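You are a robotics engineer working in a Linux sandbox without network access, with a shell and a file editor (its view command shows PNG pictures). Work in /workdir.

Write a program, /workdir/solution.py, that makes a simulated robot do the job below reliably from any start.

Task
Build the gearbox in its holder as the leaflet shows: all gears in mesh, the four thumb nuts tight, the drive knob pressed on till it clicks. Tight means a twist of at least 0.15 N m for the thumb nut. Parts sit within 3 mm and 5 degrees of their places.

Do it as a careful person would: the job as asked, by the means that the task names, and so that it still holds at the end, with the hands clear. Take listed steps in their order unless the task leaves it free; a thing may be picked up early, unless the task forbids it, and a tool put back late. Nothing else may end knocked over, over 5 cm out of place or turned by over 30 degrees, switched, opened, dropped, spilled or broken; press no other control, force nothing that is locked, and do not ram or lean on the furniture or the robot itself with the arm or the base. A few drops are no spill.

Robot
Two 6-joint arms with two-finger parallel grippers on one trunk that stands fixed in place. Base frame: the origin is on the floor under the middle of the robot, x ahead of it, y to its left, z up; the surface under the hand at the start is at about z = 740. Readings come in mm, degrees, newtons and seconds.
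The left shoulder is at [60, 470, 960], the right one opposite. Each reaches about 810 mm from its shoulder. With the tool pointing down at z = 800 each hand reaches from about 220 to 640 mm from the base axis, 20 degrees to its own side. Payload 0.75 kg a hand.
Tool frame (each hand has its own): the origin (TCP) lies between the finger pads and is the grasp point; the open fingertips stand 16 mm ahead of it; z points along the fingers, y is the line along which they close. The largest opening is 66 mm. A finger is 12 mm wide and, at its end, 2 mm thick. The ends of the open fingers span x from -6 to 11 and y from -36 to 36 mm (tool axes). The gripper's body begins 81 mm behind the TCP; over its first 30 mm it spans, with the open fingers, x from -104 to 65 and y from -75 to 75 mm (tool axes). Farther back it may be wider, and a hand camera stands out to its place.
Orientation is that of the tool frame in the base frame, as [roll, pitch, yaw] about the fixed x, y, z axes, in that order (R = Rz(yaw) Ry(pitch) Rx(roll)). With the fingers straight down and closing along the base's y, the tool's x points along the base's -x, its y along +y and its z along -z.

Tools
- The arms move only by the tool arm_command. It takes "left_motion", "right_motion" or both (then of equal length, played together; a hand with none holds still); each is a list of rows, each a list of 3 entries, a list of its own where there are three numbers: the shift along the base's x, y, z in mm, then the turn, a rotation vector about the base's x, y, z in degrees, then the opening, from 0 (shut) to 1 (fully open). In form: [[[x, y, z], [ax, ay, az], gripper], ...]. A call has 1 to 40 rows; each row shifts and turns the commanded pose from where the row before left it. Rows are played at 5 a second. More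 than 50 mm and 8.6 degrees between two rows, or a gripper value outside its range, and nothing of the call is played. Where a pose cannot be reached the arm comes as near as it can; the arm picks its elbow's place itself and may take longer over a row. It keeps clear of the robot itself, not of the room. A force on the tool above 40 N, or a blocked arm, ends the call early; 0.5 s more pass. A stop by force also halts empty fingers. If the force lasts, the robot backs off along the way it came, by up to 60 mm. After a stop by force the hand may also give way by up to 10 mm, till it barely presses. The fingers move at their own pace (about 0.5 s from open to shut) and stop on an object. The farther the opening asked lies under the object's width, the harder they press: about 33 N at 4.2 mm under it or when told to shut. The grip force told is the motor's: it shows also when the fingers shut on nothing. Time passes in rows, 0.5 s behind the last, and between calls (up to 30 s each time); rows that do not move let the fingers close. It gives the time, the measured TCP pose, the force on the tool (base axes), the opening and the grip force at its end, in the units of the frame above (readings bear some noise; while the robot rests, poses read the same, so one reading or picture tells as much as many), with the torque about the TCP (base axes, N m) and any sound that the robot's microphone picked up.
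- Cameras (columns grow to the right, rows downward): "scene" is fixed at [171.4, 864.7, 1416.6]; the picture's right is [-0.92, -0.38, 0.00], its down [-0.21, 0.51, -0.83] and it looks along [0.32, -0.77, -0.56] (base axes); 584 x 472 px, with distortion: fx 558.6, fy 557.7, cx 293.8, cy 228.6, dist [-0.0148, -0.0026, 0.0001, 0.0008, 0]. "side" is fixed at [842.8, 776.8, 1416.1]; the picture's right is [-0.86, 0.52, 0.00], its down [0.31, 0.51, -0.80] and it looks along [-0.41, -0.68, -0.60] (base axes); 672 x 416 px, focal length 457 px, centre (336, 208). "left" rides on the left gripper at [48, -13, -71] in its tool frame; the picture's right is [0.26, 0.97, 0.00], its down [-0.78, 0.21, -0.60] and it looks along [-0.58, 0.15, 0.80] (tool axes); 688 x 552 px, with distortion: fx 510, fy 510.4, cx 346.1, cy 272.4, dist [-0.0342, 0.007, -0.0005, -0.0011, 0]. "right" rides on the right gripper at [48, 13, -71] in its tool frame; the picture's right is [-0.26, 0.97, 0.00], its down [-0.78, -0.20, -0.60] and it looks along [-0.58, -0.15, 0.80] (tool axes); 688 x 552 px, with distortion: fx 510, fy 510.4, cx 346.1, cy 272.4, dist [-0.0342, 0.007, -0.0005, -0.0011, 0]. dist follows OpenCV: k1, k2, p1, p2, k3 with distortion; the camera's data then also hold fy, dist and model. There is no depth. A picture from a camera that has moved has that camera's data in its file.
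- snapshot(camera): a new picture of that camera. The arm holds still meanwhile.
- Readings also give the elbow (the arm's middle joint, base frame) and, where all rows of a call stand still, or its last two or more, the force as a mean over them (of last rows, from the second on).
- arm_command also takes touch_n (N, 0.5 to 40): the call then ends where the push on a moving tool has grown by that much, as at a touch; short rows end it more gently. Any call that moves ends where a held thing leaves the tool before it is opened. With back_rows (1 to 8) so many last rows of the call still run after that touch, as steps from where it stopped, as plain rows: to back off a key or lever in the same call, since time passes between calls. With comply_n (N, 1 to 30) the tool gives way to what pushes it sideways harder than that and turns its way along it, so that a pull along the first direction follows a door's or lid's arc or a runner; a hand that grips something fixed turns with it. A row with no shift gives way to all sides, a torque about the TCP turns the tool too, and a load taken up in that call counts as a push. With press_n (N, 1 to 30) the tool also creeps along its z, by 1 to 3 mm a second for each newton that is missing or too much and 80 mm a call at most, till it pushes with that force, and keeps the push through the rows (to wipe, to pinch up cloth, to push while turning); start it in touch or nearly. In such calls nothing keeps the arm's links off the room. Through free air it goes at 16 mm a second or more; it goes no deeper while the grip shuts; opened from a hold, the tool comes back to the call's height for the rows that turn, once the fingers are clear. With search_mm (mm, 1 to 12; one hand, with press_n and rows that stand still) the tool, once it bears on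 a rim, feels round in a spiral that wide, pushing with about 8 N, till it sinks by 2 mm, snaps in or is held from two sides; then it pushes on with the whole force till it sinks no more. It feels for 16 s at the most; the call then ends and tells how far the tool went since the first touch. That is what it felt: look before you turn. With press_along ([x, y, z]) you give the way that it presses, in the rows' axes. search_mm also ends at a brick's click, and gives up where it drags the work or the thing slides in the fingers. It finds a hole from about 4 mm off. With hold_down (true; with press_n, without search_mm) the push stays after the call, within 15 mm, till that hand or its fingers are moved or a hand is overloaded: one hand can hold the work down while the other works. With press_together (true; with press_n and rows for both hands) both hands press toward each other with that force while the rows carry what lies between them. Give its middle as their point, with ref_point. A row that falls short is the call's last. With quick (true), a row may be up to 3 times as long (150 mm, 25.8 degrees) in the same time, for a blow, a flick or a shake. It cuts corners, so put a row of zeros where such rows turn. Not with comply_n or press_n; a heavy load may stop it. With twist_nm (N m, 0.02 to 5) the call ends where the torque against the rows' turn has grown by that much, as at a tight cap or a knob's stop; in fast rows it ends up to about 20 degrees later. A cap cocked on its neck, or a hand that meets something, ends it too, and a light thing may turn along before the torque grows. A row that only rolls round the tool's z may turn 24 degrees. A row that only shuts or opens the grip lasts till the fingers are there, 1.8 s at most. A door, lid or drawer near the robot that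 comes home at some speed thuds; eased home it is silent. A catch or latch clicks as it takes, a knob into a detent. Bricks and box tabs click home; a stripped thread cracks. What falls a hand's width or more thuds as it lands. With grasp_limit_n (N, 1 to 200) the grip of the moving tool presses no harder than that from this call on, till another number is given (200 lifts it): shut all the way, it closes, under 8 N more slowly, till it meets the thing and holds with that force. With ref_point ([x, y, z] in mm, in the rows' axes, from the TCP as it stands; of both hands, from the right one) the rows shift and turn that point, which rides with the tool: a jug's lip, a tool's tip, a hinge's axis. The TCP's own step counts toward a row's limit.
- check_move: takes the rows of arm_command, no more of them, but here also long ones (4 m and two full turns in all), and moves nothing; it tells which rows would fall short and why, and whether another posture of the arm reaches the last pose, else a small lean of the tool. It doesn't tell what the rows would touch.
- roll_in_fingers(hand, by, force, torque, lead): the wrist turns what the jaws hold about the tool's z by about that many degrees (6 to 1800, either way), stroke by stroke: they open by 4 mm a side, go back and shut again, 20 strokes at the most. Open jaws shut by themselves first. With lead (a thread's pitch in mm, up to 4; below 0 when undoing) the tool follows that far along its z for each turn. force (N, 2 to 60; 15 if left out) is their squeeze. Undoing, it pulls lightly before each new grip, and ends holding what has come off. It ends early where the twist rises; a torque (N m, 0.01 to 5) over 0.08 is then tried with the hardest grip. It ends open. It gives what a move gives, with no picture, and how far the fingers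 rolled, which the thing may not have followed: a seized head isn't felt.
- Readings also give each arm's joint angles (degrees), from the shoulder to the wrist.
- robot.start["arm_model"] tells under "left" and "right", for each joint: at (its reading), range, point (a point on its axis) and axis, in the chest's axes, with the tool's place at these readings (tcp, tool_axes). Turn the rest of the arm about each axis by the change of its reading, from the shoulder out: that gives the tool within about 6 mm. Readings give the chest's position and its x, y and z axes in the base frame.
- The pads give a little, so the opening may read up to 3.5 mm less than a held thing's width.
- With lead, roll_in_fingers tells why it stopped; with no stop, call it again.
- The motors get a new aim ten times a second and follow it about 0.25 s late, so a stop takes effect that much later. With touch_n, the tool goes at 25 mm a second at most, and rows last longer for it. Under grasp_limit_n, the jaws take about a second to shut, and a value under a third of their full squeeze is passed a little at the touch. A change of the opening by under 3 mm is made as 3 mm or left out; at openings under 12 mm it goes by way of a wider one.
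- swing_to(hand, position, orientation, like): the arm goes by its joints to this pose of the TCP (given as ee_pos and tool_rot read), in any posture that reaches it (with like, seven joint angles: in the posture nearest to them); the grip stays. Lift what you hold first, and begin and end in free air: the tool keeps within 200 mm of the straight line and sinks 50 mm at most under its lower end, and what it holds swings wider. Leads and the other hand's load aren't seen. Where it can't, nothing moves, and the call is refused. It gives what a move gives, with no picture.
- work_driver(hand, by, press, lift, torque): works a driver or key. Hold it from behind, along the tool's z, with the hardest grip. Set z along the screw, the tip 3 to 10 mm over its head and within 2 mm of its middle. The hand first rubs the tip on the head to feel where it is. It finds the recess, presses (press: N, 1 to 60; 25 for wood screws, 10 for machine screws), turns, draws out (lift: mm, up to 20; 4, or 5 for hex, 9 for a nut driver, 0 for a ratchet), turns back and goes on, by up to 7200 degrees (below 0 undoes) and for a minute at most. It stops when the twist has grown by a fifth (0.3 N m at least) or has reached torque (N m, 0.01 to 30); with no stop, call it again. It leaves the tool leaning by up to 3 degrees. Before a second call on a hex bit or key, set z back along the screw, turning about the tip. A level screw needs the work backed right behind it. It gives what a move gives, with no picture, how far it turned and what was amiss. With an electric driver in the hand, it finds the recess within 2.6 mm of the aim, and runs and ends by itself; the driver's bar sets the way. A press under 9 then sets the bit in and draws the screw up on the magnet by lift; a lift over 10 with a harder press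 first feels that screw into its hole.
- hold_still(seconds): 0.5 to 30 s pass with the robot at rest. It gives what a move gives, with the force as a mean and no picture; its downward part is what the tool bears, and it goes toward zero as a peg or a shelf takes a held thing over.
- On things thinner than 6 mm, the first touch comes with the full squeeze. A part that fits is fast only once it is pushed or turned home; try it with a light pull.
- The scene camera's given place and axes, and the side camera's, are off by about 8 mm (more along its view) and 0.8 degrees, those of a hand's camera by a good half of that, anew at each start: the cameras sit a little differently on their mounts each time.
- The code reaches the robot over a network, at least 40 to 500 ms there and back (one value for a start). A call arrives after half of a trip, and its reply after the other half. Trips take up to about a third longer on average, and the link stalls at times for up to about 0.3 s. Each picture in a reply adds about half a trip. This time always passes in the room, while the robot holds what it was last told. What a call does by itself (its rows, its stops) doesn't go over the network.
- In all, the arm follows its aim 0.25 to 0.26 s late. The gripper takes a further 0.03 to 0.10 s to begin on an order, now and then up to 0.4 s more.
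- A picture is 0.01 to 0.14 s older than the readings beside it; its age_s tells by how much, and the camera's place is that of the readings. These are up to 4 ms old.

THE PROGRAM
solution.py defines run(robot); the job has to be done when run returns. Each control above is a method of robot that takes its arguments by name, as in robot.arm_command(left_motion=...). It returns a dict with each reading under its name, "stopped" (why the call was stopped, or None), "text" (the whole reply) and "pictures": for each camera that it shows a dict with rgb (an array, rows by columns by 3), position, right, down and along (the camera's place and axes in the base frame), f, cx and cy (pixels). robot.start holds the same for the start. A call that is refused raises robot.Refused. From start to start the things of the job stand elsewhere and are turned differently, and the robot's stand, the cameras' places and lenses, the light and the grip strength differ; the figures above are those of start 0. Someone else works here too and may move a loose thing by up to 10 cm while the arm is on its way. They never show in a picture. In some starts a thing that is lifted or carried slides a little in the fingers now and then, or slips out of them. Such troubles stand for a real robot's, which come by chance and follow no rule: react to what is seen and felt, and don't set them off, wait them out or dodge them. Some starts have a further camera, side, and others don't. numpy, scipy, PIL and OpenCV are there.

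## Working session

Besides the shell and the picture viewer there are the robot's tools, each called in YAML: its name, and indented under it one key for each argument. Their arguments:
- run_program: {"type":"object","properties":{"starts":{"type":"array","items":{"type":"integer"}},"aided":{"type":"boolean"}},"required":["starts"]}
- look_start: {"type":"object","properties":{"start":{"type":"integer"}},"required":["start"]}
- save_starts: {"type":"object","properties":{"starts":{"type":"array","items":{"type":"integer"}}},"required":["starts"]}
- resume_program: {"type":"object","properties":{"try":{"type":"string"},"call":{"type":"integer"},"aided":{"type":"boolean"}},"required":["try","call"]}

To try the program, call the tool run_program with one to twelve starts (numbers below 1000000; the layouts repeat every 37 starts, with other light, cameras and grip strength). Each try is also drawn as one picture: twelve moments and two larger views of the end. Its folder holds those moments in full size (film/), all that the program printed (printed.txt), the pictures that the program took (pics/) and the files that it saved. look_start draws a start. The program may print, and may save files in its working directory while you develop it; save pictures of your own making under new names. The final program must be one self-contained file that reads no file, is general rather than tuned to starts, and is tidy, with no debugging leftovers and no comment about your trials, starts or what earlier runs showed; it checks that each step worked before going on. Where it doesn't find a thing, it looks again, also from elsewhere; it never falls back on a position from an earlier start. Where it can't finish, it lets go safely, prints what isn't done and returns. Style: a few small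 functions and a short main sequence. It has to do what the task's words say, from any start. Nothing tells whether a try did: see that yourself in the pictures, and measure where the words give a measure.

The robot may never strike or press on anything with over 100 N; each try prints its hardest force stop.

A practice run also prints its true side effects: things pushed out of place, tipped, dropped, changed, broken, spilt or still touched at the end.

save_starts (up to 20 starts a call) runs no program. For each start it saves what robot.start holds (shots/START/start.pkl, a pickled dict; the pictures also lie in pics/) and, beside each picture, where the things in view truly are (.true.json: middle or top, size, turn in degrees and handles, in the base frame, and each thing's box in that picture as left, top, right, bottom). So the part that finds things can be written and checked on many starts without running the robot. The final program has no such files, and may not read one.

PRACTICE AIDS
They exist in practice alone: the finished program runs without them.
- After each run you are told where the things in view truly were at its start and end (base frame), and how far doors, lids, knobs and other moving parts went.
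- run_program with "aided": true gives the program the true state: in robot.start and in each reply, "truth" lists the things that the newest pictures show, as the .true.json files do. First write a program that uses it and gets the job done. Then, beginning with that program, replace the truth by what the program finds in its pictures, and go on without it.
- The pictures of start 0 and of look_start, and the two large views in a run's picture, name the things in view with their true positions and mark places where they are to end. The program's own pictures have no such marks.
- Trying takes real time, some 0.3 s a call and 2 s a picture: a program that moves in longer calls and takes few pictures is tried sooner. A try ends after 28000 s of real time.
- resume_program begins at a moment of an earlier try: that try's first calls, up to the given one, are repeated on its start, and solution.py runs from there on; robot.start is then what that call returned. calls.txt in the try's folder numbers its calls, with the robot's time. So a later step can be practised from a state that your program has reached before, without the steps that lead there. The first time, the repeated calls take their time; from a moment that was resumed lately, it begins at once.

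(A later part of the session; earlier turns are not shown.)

View /workdir/runs/034_start113/film.png

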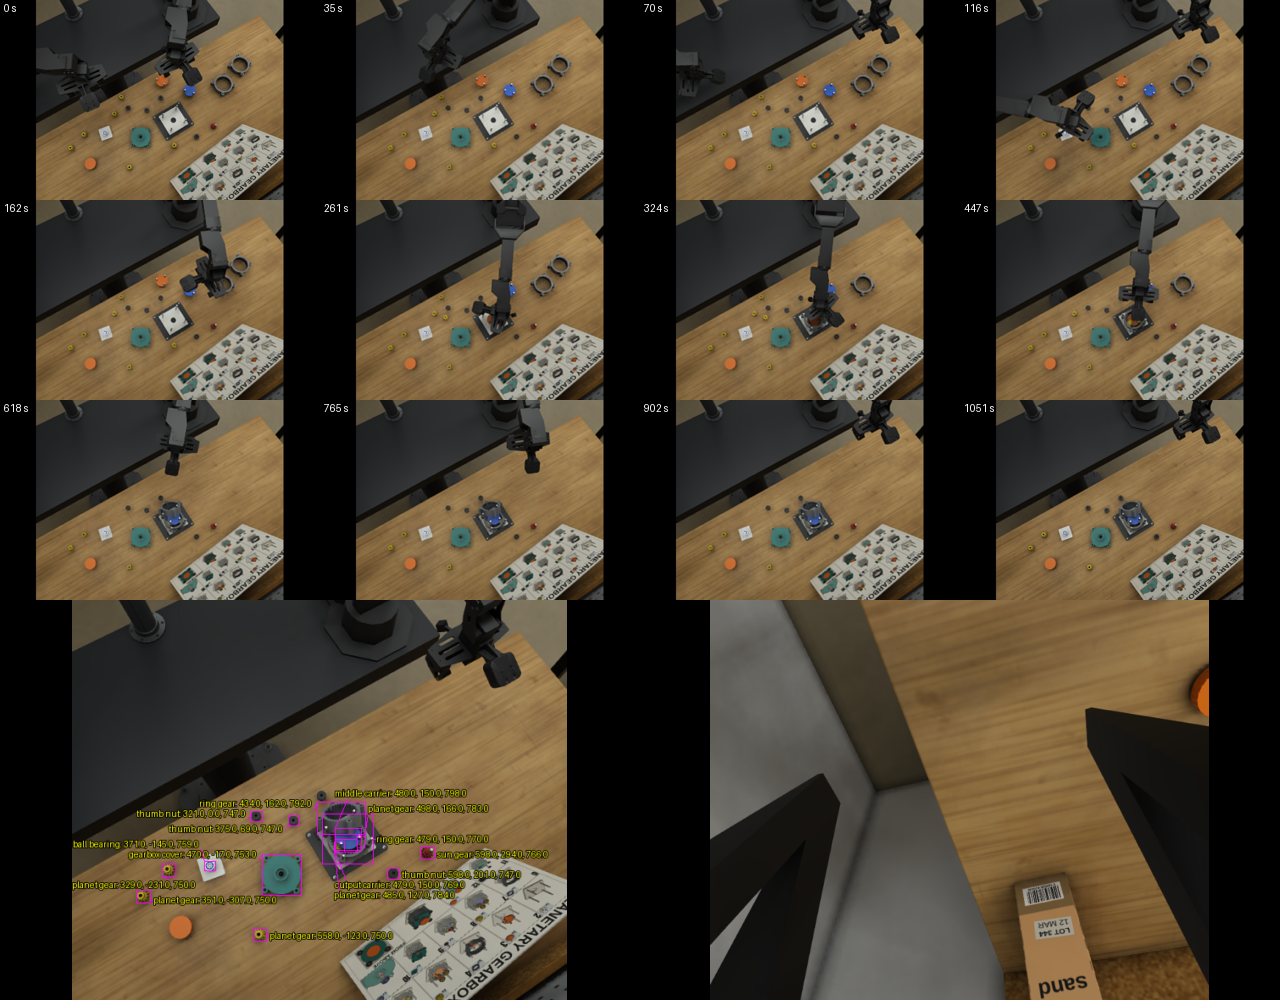

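View /workdir/runs/034_start115/film.png

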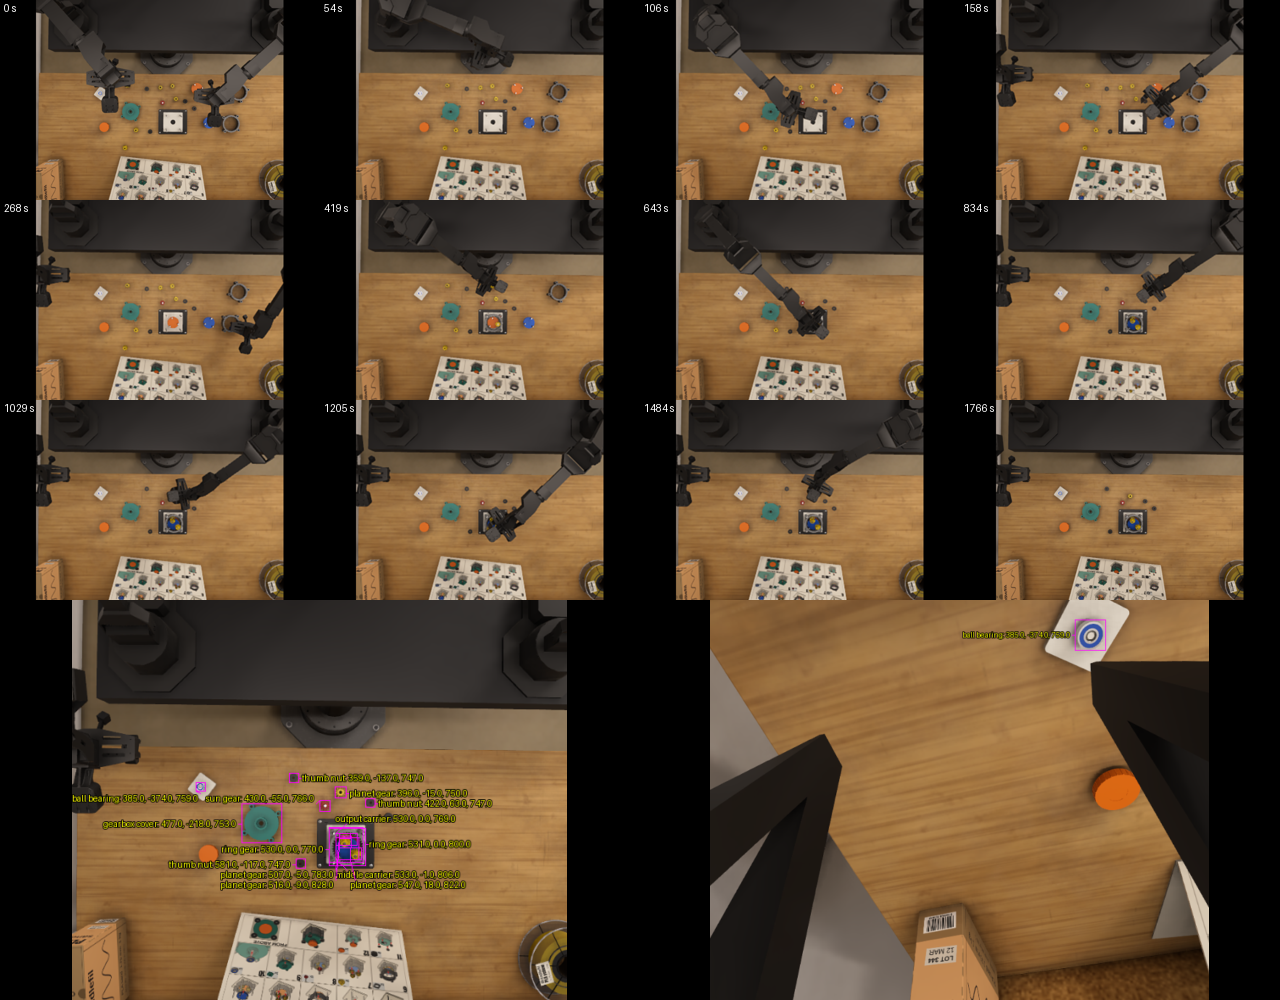

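```bash
cd /workdir/dev; sed -n 17,275p job.py | grep -v "# dev$"
```

```text
class Load:
    """A thing in a hand."""

    def __init__(self, cell, arm, thing, held, width):
        self.cell, self.arm, self.thing, self.part, self.held, self.width = cell, arm, thing, thing.part, held, width

    @property
    def pose(self):
        return self.arm.pose @ self.held

    def tool_for(self, T):
        return T @ inv(self.held)

    def height(self, goal):
        return self.pose[2, 3] - goal[2, 3]

    def is_over(self, goal):
        return np.hypot(*(self.pose - goal)[:2, 3]) < (9 if self.part in GEARS else 5) and tilt_of(inv(goal) @ self.pose) < ASKEW

    def feel(self):
        self.thing.pose = upright(self.pose)
        if self.arm.width < 0.6 * self.width:
            self.cell.load = None
            self.arm.grip(self.width + 7)
            raise Setback('it is not in the fingers')

    def look(self):
        """See how the thing lies in the fingers now; gives the picture."""
        self.feel()
        view, prior = View(self.arm), inv(self.arm.mount) @ self.held
        pads = upright(inv(self.held) @ shift(*PAD) @ turn(y=-180))
        others = [view.fingers] + [(shape, inv(view.camera) @ T) for shape, T in self.cell.around(self.thing, self.pose)]
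        guesses = [prior @ pads @ turn(y=pitch, z=yaw) @ inv(pads) for pitch, yaw in PIVOTS]
        best, share = prior, 0
        for k in range(len(guesses) + 3):
            if k == len(PIVOTS):
                guesses += [T for _, T in view.search(self.part.shape, guesses, 40, others)] + 3 * [prior]
            T, matched, _ = view.fit(self.part.shape, guesses[k], IN_HAND, others, (10, 8, 6, 4, 3, 2, 2), prior, pads)
            matched -= 0.005 * tilt_of(inv(prior) @ T)
            if matched > share + 0.02:
                best, share = T, matched
            if share > (0.72 if k > 6 else 0.84):
                break
        if share < 0.5:
            raise Setback('it cannot be made out in the fingers')
        self.held = self.arm.mount @ best
        return view

    def has_slid(self):
        """Whether the fingertips have crept up the thing so far that it is not held firmly."""
        return apply(inv(self.held), finger_corners(0, 1)[:4])[:, 2].min() > self.part.tips + 4

    def merit(self, T):
        """How well the hand can bring the thing to this pose."""
        tool = self.tool_for(T)
        room, strain = room_for(self.arm, tool, hand_skin(self.width), self.cell.posts(self.thing, T)) + 1, self.arm.strain(tool)
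        return -strain - 8 / min(room, 8) if room > 0 and strain < OVERSTRAINED else -np.inf

    def go(self, T, **options):
        self.arm.move(self.tool_for(T), **options)
        self.feel()

    def carry(self, T):
        self.cell.travel(self.arm, self.tool_for(T), hang=max(self.tool_for(U)[2, 3] - self.part.lowest(U) for U in (self.pose, T)))
        self.feel()

    def sink(self, goal, depth, guided):
        """One short step down toward the goal; gives whether it went freely."""
        before = self.height(goal)
        tool = self.tool_for(shift(z=before - depth) @ goal)
        free = self.arm.sink(depth, tool if guided and self.arm.strain(tool) < OVERSTRAINED else None)
        self.feel()
        return before - self.height(goal) > (0.25 if free else 0.55) * depth

    def wriggle(self, goal, radius):
        """Feel round the goal for the way in; gives whether it sank."""
        before = self.height(goal)
        rocking = min(np.degrees(radius / self.part.lever), 12) if self.part.period else 0
        self.arm.spiral(self.tool_for(shift(z=before) @ goal), self.held[:3, 3], radius, rocking)
        self.feel()
        if before - self.height(goal) > 0.9:  # or was it only pushed askew in the fingers?
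            self.look()
        return before - self.height(goal) > 0.9

    def lower(self, goal, floor, guided=True):
        """Feel the way down till the thing is only floor above the goal, or till it sticks for good."""
        radii = [2.8, 2.2, 1.6]
        while self.height(goal) > floor + 1:
            free = self.sink(goal, np.clip(self.height(goal) - floor, 2.5, 6 if self.height(goal) > 25 else 4.5), guided)
            while not free:
                if self.height(goal) < floor + 1.6 or not radii:
                    return
                free = self.wriggle(goal, radii.pop())
                if not self.is_over(goal):
                    return

    def let_go(self):
        self.thing.pose, self.cell.load = upright(self.pose), None
        self.arm.grip(min(self.width + 7, 66))
        self.arm.move(shift(z=30) @ self.arm.pose, speed=10, settle=False)

    def set_down(self, place):
        self.carry(shift(z=12) @ place)
        stops = 0
        while self.height(place) > 0.5 and stops < 2:
            stops += not self.sink(place, np.clip(self.height(place) + 0.5, 2.5, 4.5), True)
        self.let_go()


class Step:
    """How a part goes in. seats() gives the poses that will do. Heights above the seat: the entries, at which it has
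    to fit the loose core and then the fixed casing; firm, below which it may be let go; and floor, where it is."""

    def __init__(self, part, seats, core=(), casing=(), firm=0.0, floor=1.5, finish=Load.let_go):
        self.part, self.seats, self.core, self.entries = part, seats, core, (*core, *casing)
        self.firm, self.floor, self.finish = firm, floor, finish

    def seats_near(self, T):
        """Each seat and how far it is turned from this pose, the nearest first."""
        seats = [seat @ copy for seat in self.seats() for copy in self.part.copies()]
        return sorted(((abs(wrap(yaw_of(seat) - yaw_of(T))), seat) for seat in seats), key=lambda pair: pair[0])


def see(cell, view, thing, guesses, reach, spread):
    """The thing's pose if the picture shows it near one of the guesses, else None."""
    turns = (0, -8, 8) if thing.part.period else (0,)
    found = [view.match(thing.shape, [T @ turn(z=a) for a in turns], reach, spread, cell.around(thing, T)) for T in guesses]
    T, share, seen = max(found, key=lambda find: find[1] * (find[2] > 0.15))
    return T if share > 0.58 and seen > 0.15 else None


def look_again(cell, arm, thing):
    """Look at a loose thing from close by, and bring its pose up to date."""
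    view = cell.watch(arm, apply(thing.pose, (0, 0, thing.part.height / 2)))
    if thing.has_fallen:
        guesses = [thing.pose @ turn(z=a) for a in (0, -10, 10)]
        T, share, _ = view.match_fallen(thing.part, guesses, 24, thing.part.lowest(thing.pose), cell.around(thing, thing.pose))
        T = T if share > (0.65 if thing.part is NUT else 0.5) else None
    else:
        T = see(cell, view, thing, [thing.pose], 24, STANDING)
    if T is None or abs(T[2, 3] - thing.pose[2, 3]) > 5:
        raise Setback('it is not where it was')
    thing.pose = T if thing.has_fallen else upright(T)


def grasp(cell, arm, thing, pick, width):
    """Come down on a thing, shut the fingers on it where it has this width, and lift it a little."""
    if pick is None:
        raise Setback('there is no room to grip it')
    pads = apply(inv(thing.pose) @ pick, PAD)
    middle = pads * (0, 0, 1) if thing.part in SMALL else pads
    opening = min(width + 14 + 2 * np.linalg.norm(pads - middle), 66)
    cell.travel(arm, shift(z=apply(thing.pose, thing.part.shape.points)[:, 2].max() + 18 - apply(pick, PAD)[2]) @ pick, opening=opening)
    arm.line_up(pick, PAD, 10, 1.3)
    for short in (3, 0):
        if arm.pose[2, 3] - pick[2, 3] > 1 + 1.5 * short:
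            arm.sink(arm.pose[2, 3] - pick[2, 3] - short)
    arm.grip(0, grasp_limit_n=200)
    if not 0.6 * width < arm.width < width + 3:
        arm.grip(opening)
        raise Setback('the fingers do not close on it')
    held = inv(arm.pose) @ thing.pose
    cell.load = load = Load(cell, arm, thing, shift(y=-apply(held, middle)[1]) @ held, width)
    arm.move(shift(z=30) @ arm.pose, speed=8)
    return load


def take(cell, arm, thing, goals):
    """Pick a loose thing up in a grip that suits the goals; gives the load and the goal that it suits."""
    look_again(cell, arm, thing)
    if thing.has_fallen:
        _, pick, goal = choose_tipping(cell, arm, thing)
        return grasp(cell, arm, thing, pick, thing.part.girth), goal
    _, pick, goal = choose_grip(cell, arm, thing, goals)
    load = grasp(cell, arm, thing, pick, thing.part.width)
    load.look()
    return load, goal


def enter(load, step, goal, error):
    """Bring the load down from above its first entry; gives whether it got firmly in."""
    for entry in step.entries:
        target = error @ (load.cell.on_core(goal) if entry in step.core else goal)
        load.arm.line_up(load.tool_for(shift(z=entry - 0.5) @ target), load.held[:3, 3], load.part.lever, 0.5)
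        load.sink(target, load.height(target) - entry - 0.5, False)
        load.lower(target, max(entry - 4, step.floor), guided=False)
        if load.height(target) > max(entry - 2.3, step.firm) or not load.is_over(target):
            return False
    load.lower(error @ goal, step.floor)
    return load.height(error @ goal) < step.firm and load.is_over(error @ goal)


def insert(load, step, goal):
    """Carry the load over its seat and lower it in, looking again and starting anew where it sticks."""
    def seat():
        merit, T = max(((min(load.merit(shift(z=z) @ T) for z in (step.floor, above)) - angle / 12, T)
                        for angle, T in step.seats_near(goal) if angle < 50), key=lambda pair: pair[0])
        if merit == -np.inf or load.has_slid():
            raise Setback('it lies badly in the fingers')
        return T

    above = step.entries[0] + 13
    load.carry(shift(z=above) @ seat())
    load.arm.heard.clear()
    for tries, twist_by in enumerate((0, 0, 8, -8)):
        error = load.cell.register(load.look(), CORE_STIRRED if tries else CORE_AT_REST)
        goal = seat()
        if enter(load, step, goal @ turn(z=twist_by * (load.part in GEARS)), error):
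            return step.finish(load)
        load.go(shift(z=above - load.height(goal)) @ load.pose, speed=5)
    raise Setback('it does not go in')


def is_seated(cell, arm, thing, step):
    """Look whether the thing sits in its seat; where it sits higher, its pose is noted."""
    seat = step.seats_near(thing.pose)[0][1]
    for swing in (0, 30):
        view = cell.watch(arm, apply(seat, (0, 0, thing.part.height / 2)), swing=swing)
        T = see(cell, view, thing, [shift(z=z) @ seat for z in (0, 2, 6, 11, 16, 21, *step.entries)], 12, SEATED)
        if T is not None:
            T = see(cell, view, thing, [upright(view.onto_axis(T, seat))], 2, SEATED)
        if T is not None and np.hypot(*(T - seat)[:2, 3]) < 5:
            thing.pose, thing.built = upright(T), T[2, 3] - seat[2, 3] < (4 if thing.part.radius < 20 else 2.5)
            if thing.built:
                thing.pose = upright(view.settle(T, seat))
                take_in(cell, thing, seat)
                cell.register(view)
            return thing.built
    seek(cell, arm, thing)
    return False


def take_in(cell, thing, seat):
    """Make a seated thing part of what is known of the gearbox."""
    thing.pose[2, 3] = seat[2, 3]
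    if thing.part in (RING, COVER):
        cell.casing.add(thing.shape, seat[2, 3] - PLATE)
    elif thing.part in (OUTPUT, MIDDLE, SUN):
        cell.core, thing.shape = thing, shaft_shape(32) if thing.part is SUN else carrier_shape(thing.part.posts[0, 3])
    elif thing.part is PLANET:
        count = sum(other.built and other.part is PLANET for other in cell.things)
        cell.core.shape = carrier_shape(cell.core.part.posts[0, 3], (count - 1) % 3 + 1)
```

```bash
cd /workdir/dev; sed -n 325,560p job.py | grep -v "# dev$"; ls ../runs/034_start115/pics | wc -l; ls ../runs/034_start115/pics | tail -60 | tr '\n' ' '; echo; ls ../runs/034_start113/pics | tail -40 | tr '\n' ' '
```

```text
        persist(seek, cell, arm, moved)


def clear_corners(cell):
    """While a ring is to hand, use it to rake out the small things that can hardly be gripped where they stand."""
    for thing in hemmed_in(cell) if cell.loose(RING) else ():
        way = thing.part in SMALL and choose_clearing(cell, [thing])[0] < CRAMPED and choose_raking(cell, thing)
        if way:
            rake(cell, thing, *way)


def next_pick(cell, step):
    """Arm, thing and goals for the next pick, and whether these are its seats rather than a place on the table."""
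    if cell.missing(step.part) and not cell.loose(step.part):
        persist(find_all, cell)
    merit, arm, thing = best_of((choose_tipping(cell, arm, thing)[0], arm, thing)
                                for thing in cell.things if thing.has_fallen for arm in cell.arms)
    if merit > -np.inf:
        return arm, thing, [], False
    loose = cell.loose(step.part)
    if not loose:
        raise Unfinished(f'no {step.part.name} is to be had')
    astray = [thing for thing in loose if cell.is_over_gearbox(thing.pose)]
    seats = [shift(z=step.floor) @ seat for seat in step.seats()]
    arm, thing, goals = not astray and choose_clearing(cell, hemmed_in(cell))[1] or choose_way(cell, astray or loose, seats)
    return arm, thing, goals, goals is seats


def install(cell, step):
    """Build one part in, and try anew where something goes amiss."""
    for _ in range(TRIES):
        arm, thing, goals, direct = next_pick(cell, step)
        try:
            load, goal = take(cell, arm, thing, goals)
            if direct:
                insert(load, step, goal)
                thing.built = step.part is KNOB
            else:
                load.set_down(goal)
        except Setback as trouble:
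            print(f'{thing.part.name}: {trouble}')
            if persist(put_away, cell) and direct:
                cell.register(persist(cell.watch, arm, apply(cell.holder, (0, 0, 45))))
        if not direct or not cell.is_over_gearbox(thing.pose):
            persist(seek, cell, arm, thing)
        elif thing.built or persist(is_seated, cell, arm, thing, step):
            print(f'{step.part.name}: in place')
            return thing
    raise Unfinished(f'the {step.part.name} would not go in')


def planet_seat(cell, k):
    """Pose of a planet on a pin of the carrier, with its teeth in the ring's gaps."""
    x, y, z = apply(inv(cell.holder) @ cell.core.pose, (*PINS[k], cell.core.part.posts[0, 3]))
    angle = np.degrees(np.arctan2(y, x))
    return cell.holder @ turn(z=angle) @ shift(*PINS[0], z) @ turn(z=15 - 3 * angle)


def sun_seats(cell, rise):
    """Poses of a gear amid the carrier's planets, with its teeth in their gaps."""
    T = inv(cell.holder) @ cell.core.pose
    z = T[2, 3] + cell.core.part.posts[0, 3] + rise
    return [cell.holder @ shift(z=z) @ turn(z=4 * yaw_of(T) + a) for a in range(0, 120, 30)]


def survey(cell):
    """Find the holder, learn the arms' errors on it, and find the parts."""
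    for arm in cell.arms:
        cell.park(arm)
    for swing in (0, 7, -7):
        views = [view for arm in cell.arms for view in cell.sweep(arm, swing)]
        cell.holder, cell.sightings = cell.spot_holder(views), []
        if cell.holder is not None and all(cell.calibrate(arm) or cell.calibrate(arm) for arm in cell.arms[::-1]):
            if not cell.find(views):
                find_all(cell)
            cell.surveyed = True
            return
    raise Unfinished('the holder cannot be made out')
448
857_left.json 857_left.png 858_left.json 858_left.png 867_left.json 867_left.png 869_left.json 869_left.png 872_left.json 872_left.png 879_left.json 879_left.png 882_left.json 882_left.png 890_left.json 890_left.png 895_left.json 895_left.png 896_left.json 896_left.png 904_left.json 904_left.png 906_left.json 906_left.png 908_left.json 908_left.png 916_left.json 916_left.png 919_left.json 919_left.png 933_left.json 933_left.png 945_left.json 945_left.png 946_left.json 946_left.png 954_left.json 954_left.png 957_left.json 957_left.png 959_left.json 959_left.png 966_left.json 966_left.png 969_left.json 969_left.png 979_left.json 979_left.png 982_left.json 982_left.png 984_left.json 984_left.png 985_left.json 985_left.png 993_left.json 993_left.png 995_left.json 995_left.png 997_left.json 997_left.png 
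569_right.json 569_right.png 571_right.json 571_right.png 576_left.json 576_left.png 578_left.json 578_left.png 580_left.json 580_left.png 582_left.json 582_left.png 584_left.json 584_left.png 586_left.json 586_left.png 588_left.json 588_left.png 591_left.json 591_left.png 593_left.json 593_left.png 598_right.json 598_right.png 600_right.json 600_right.png 602_right.json 602_right.png 604_right.json 604_right.png 606_right.json 606_right.png 608_right.json 608_right.png 610_right.json 610_right.png 612_right.json 612_right.png 614_right.json 614_right.png 
```

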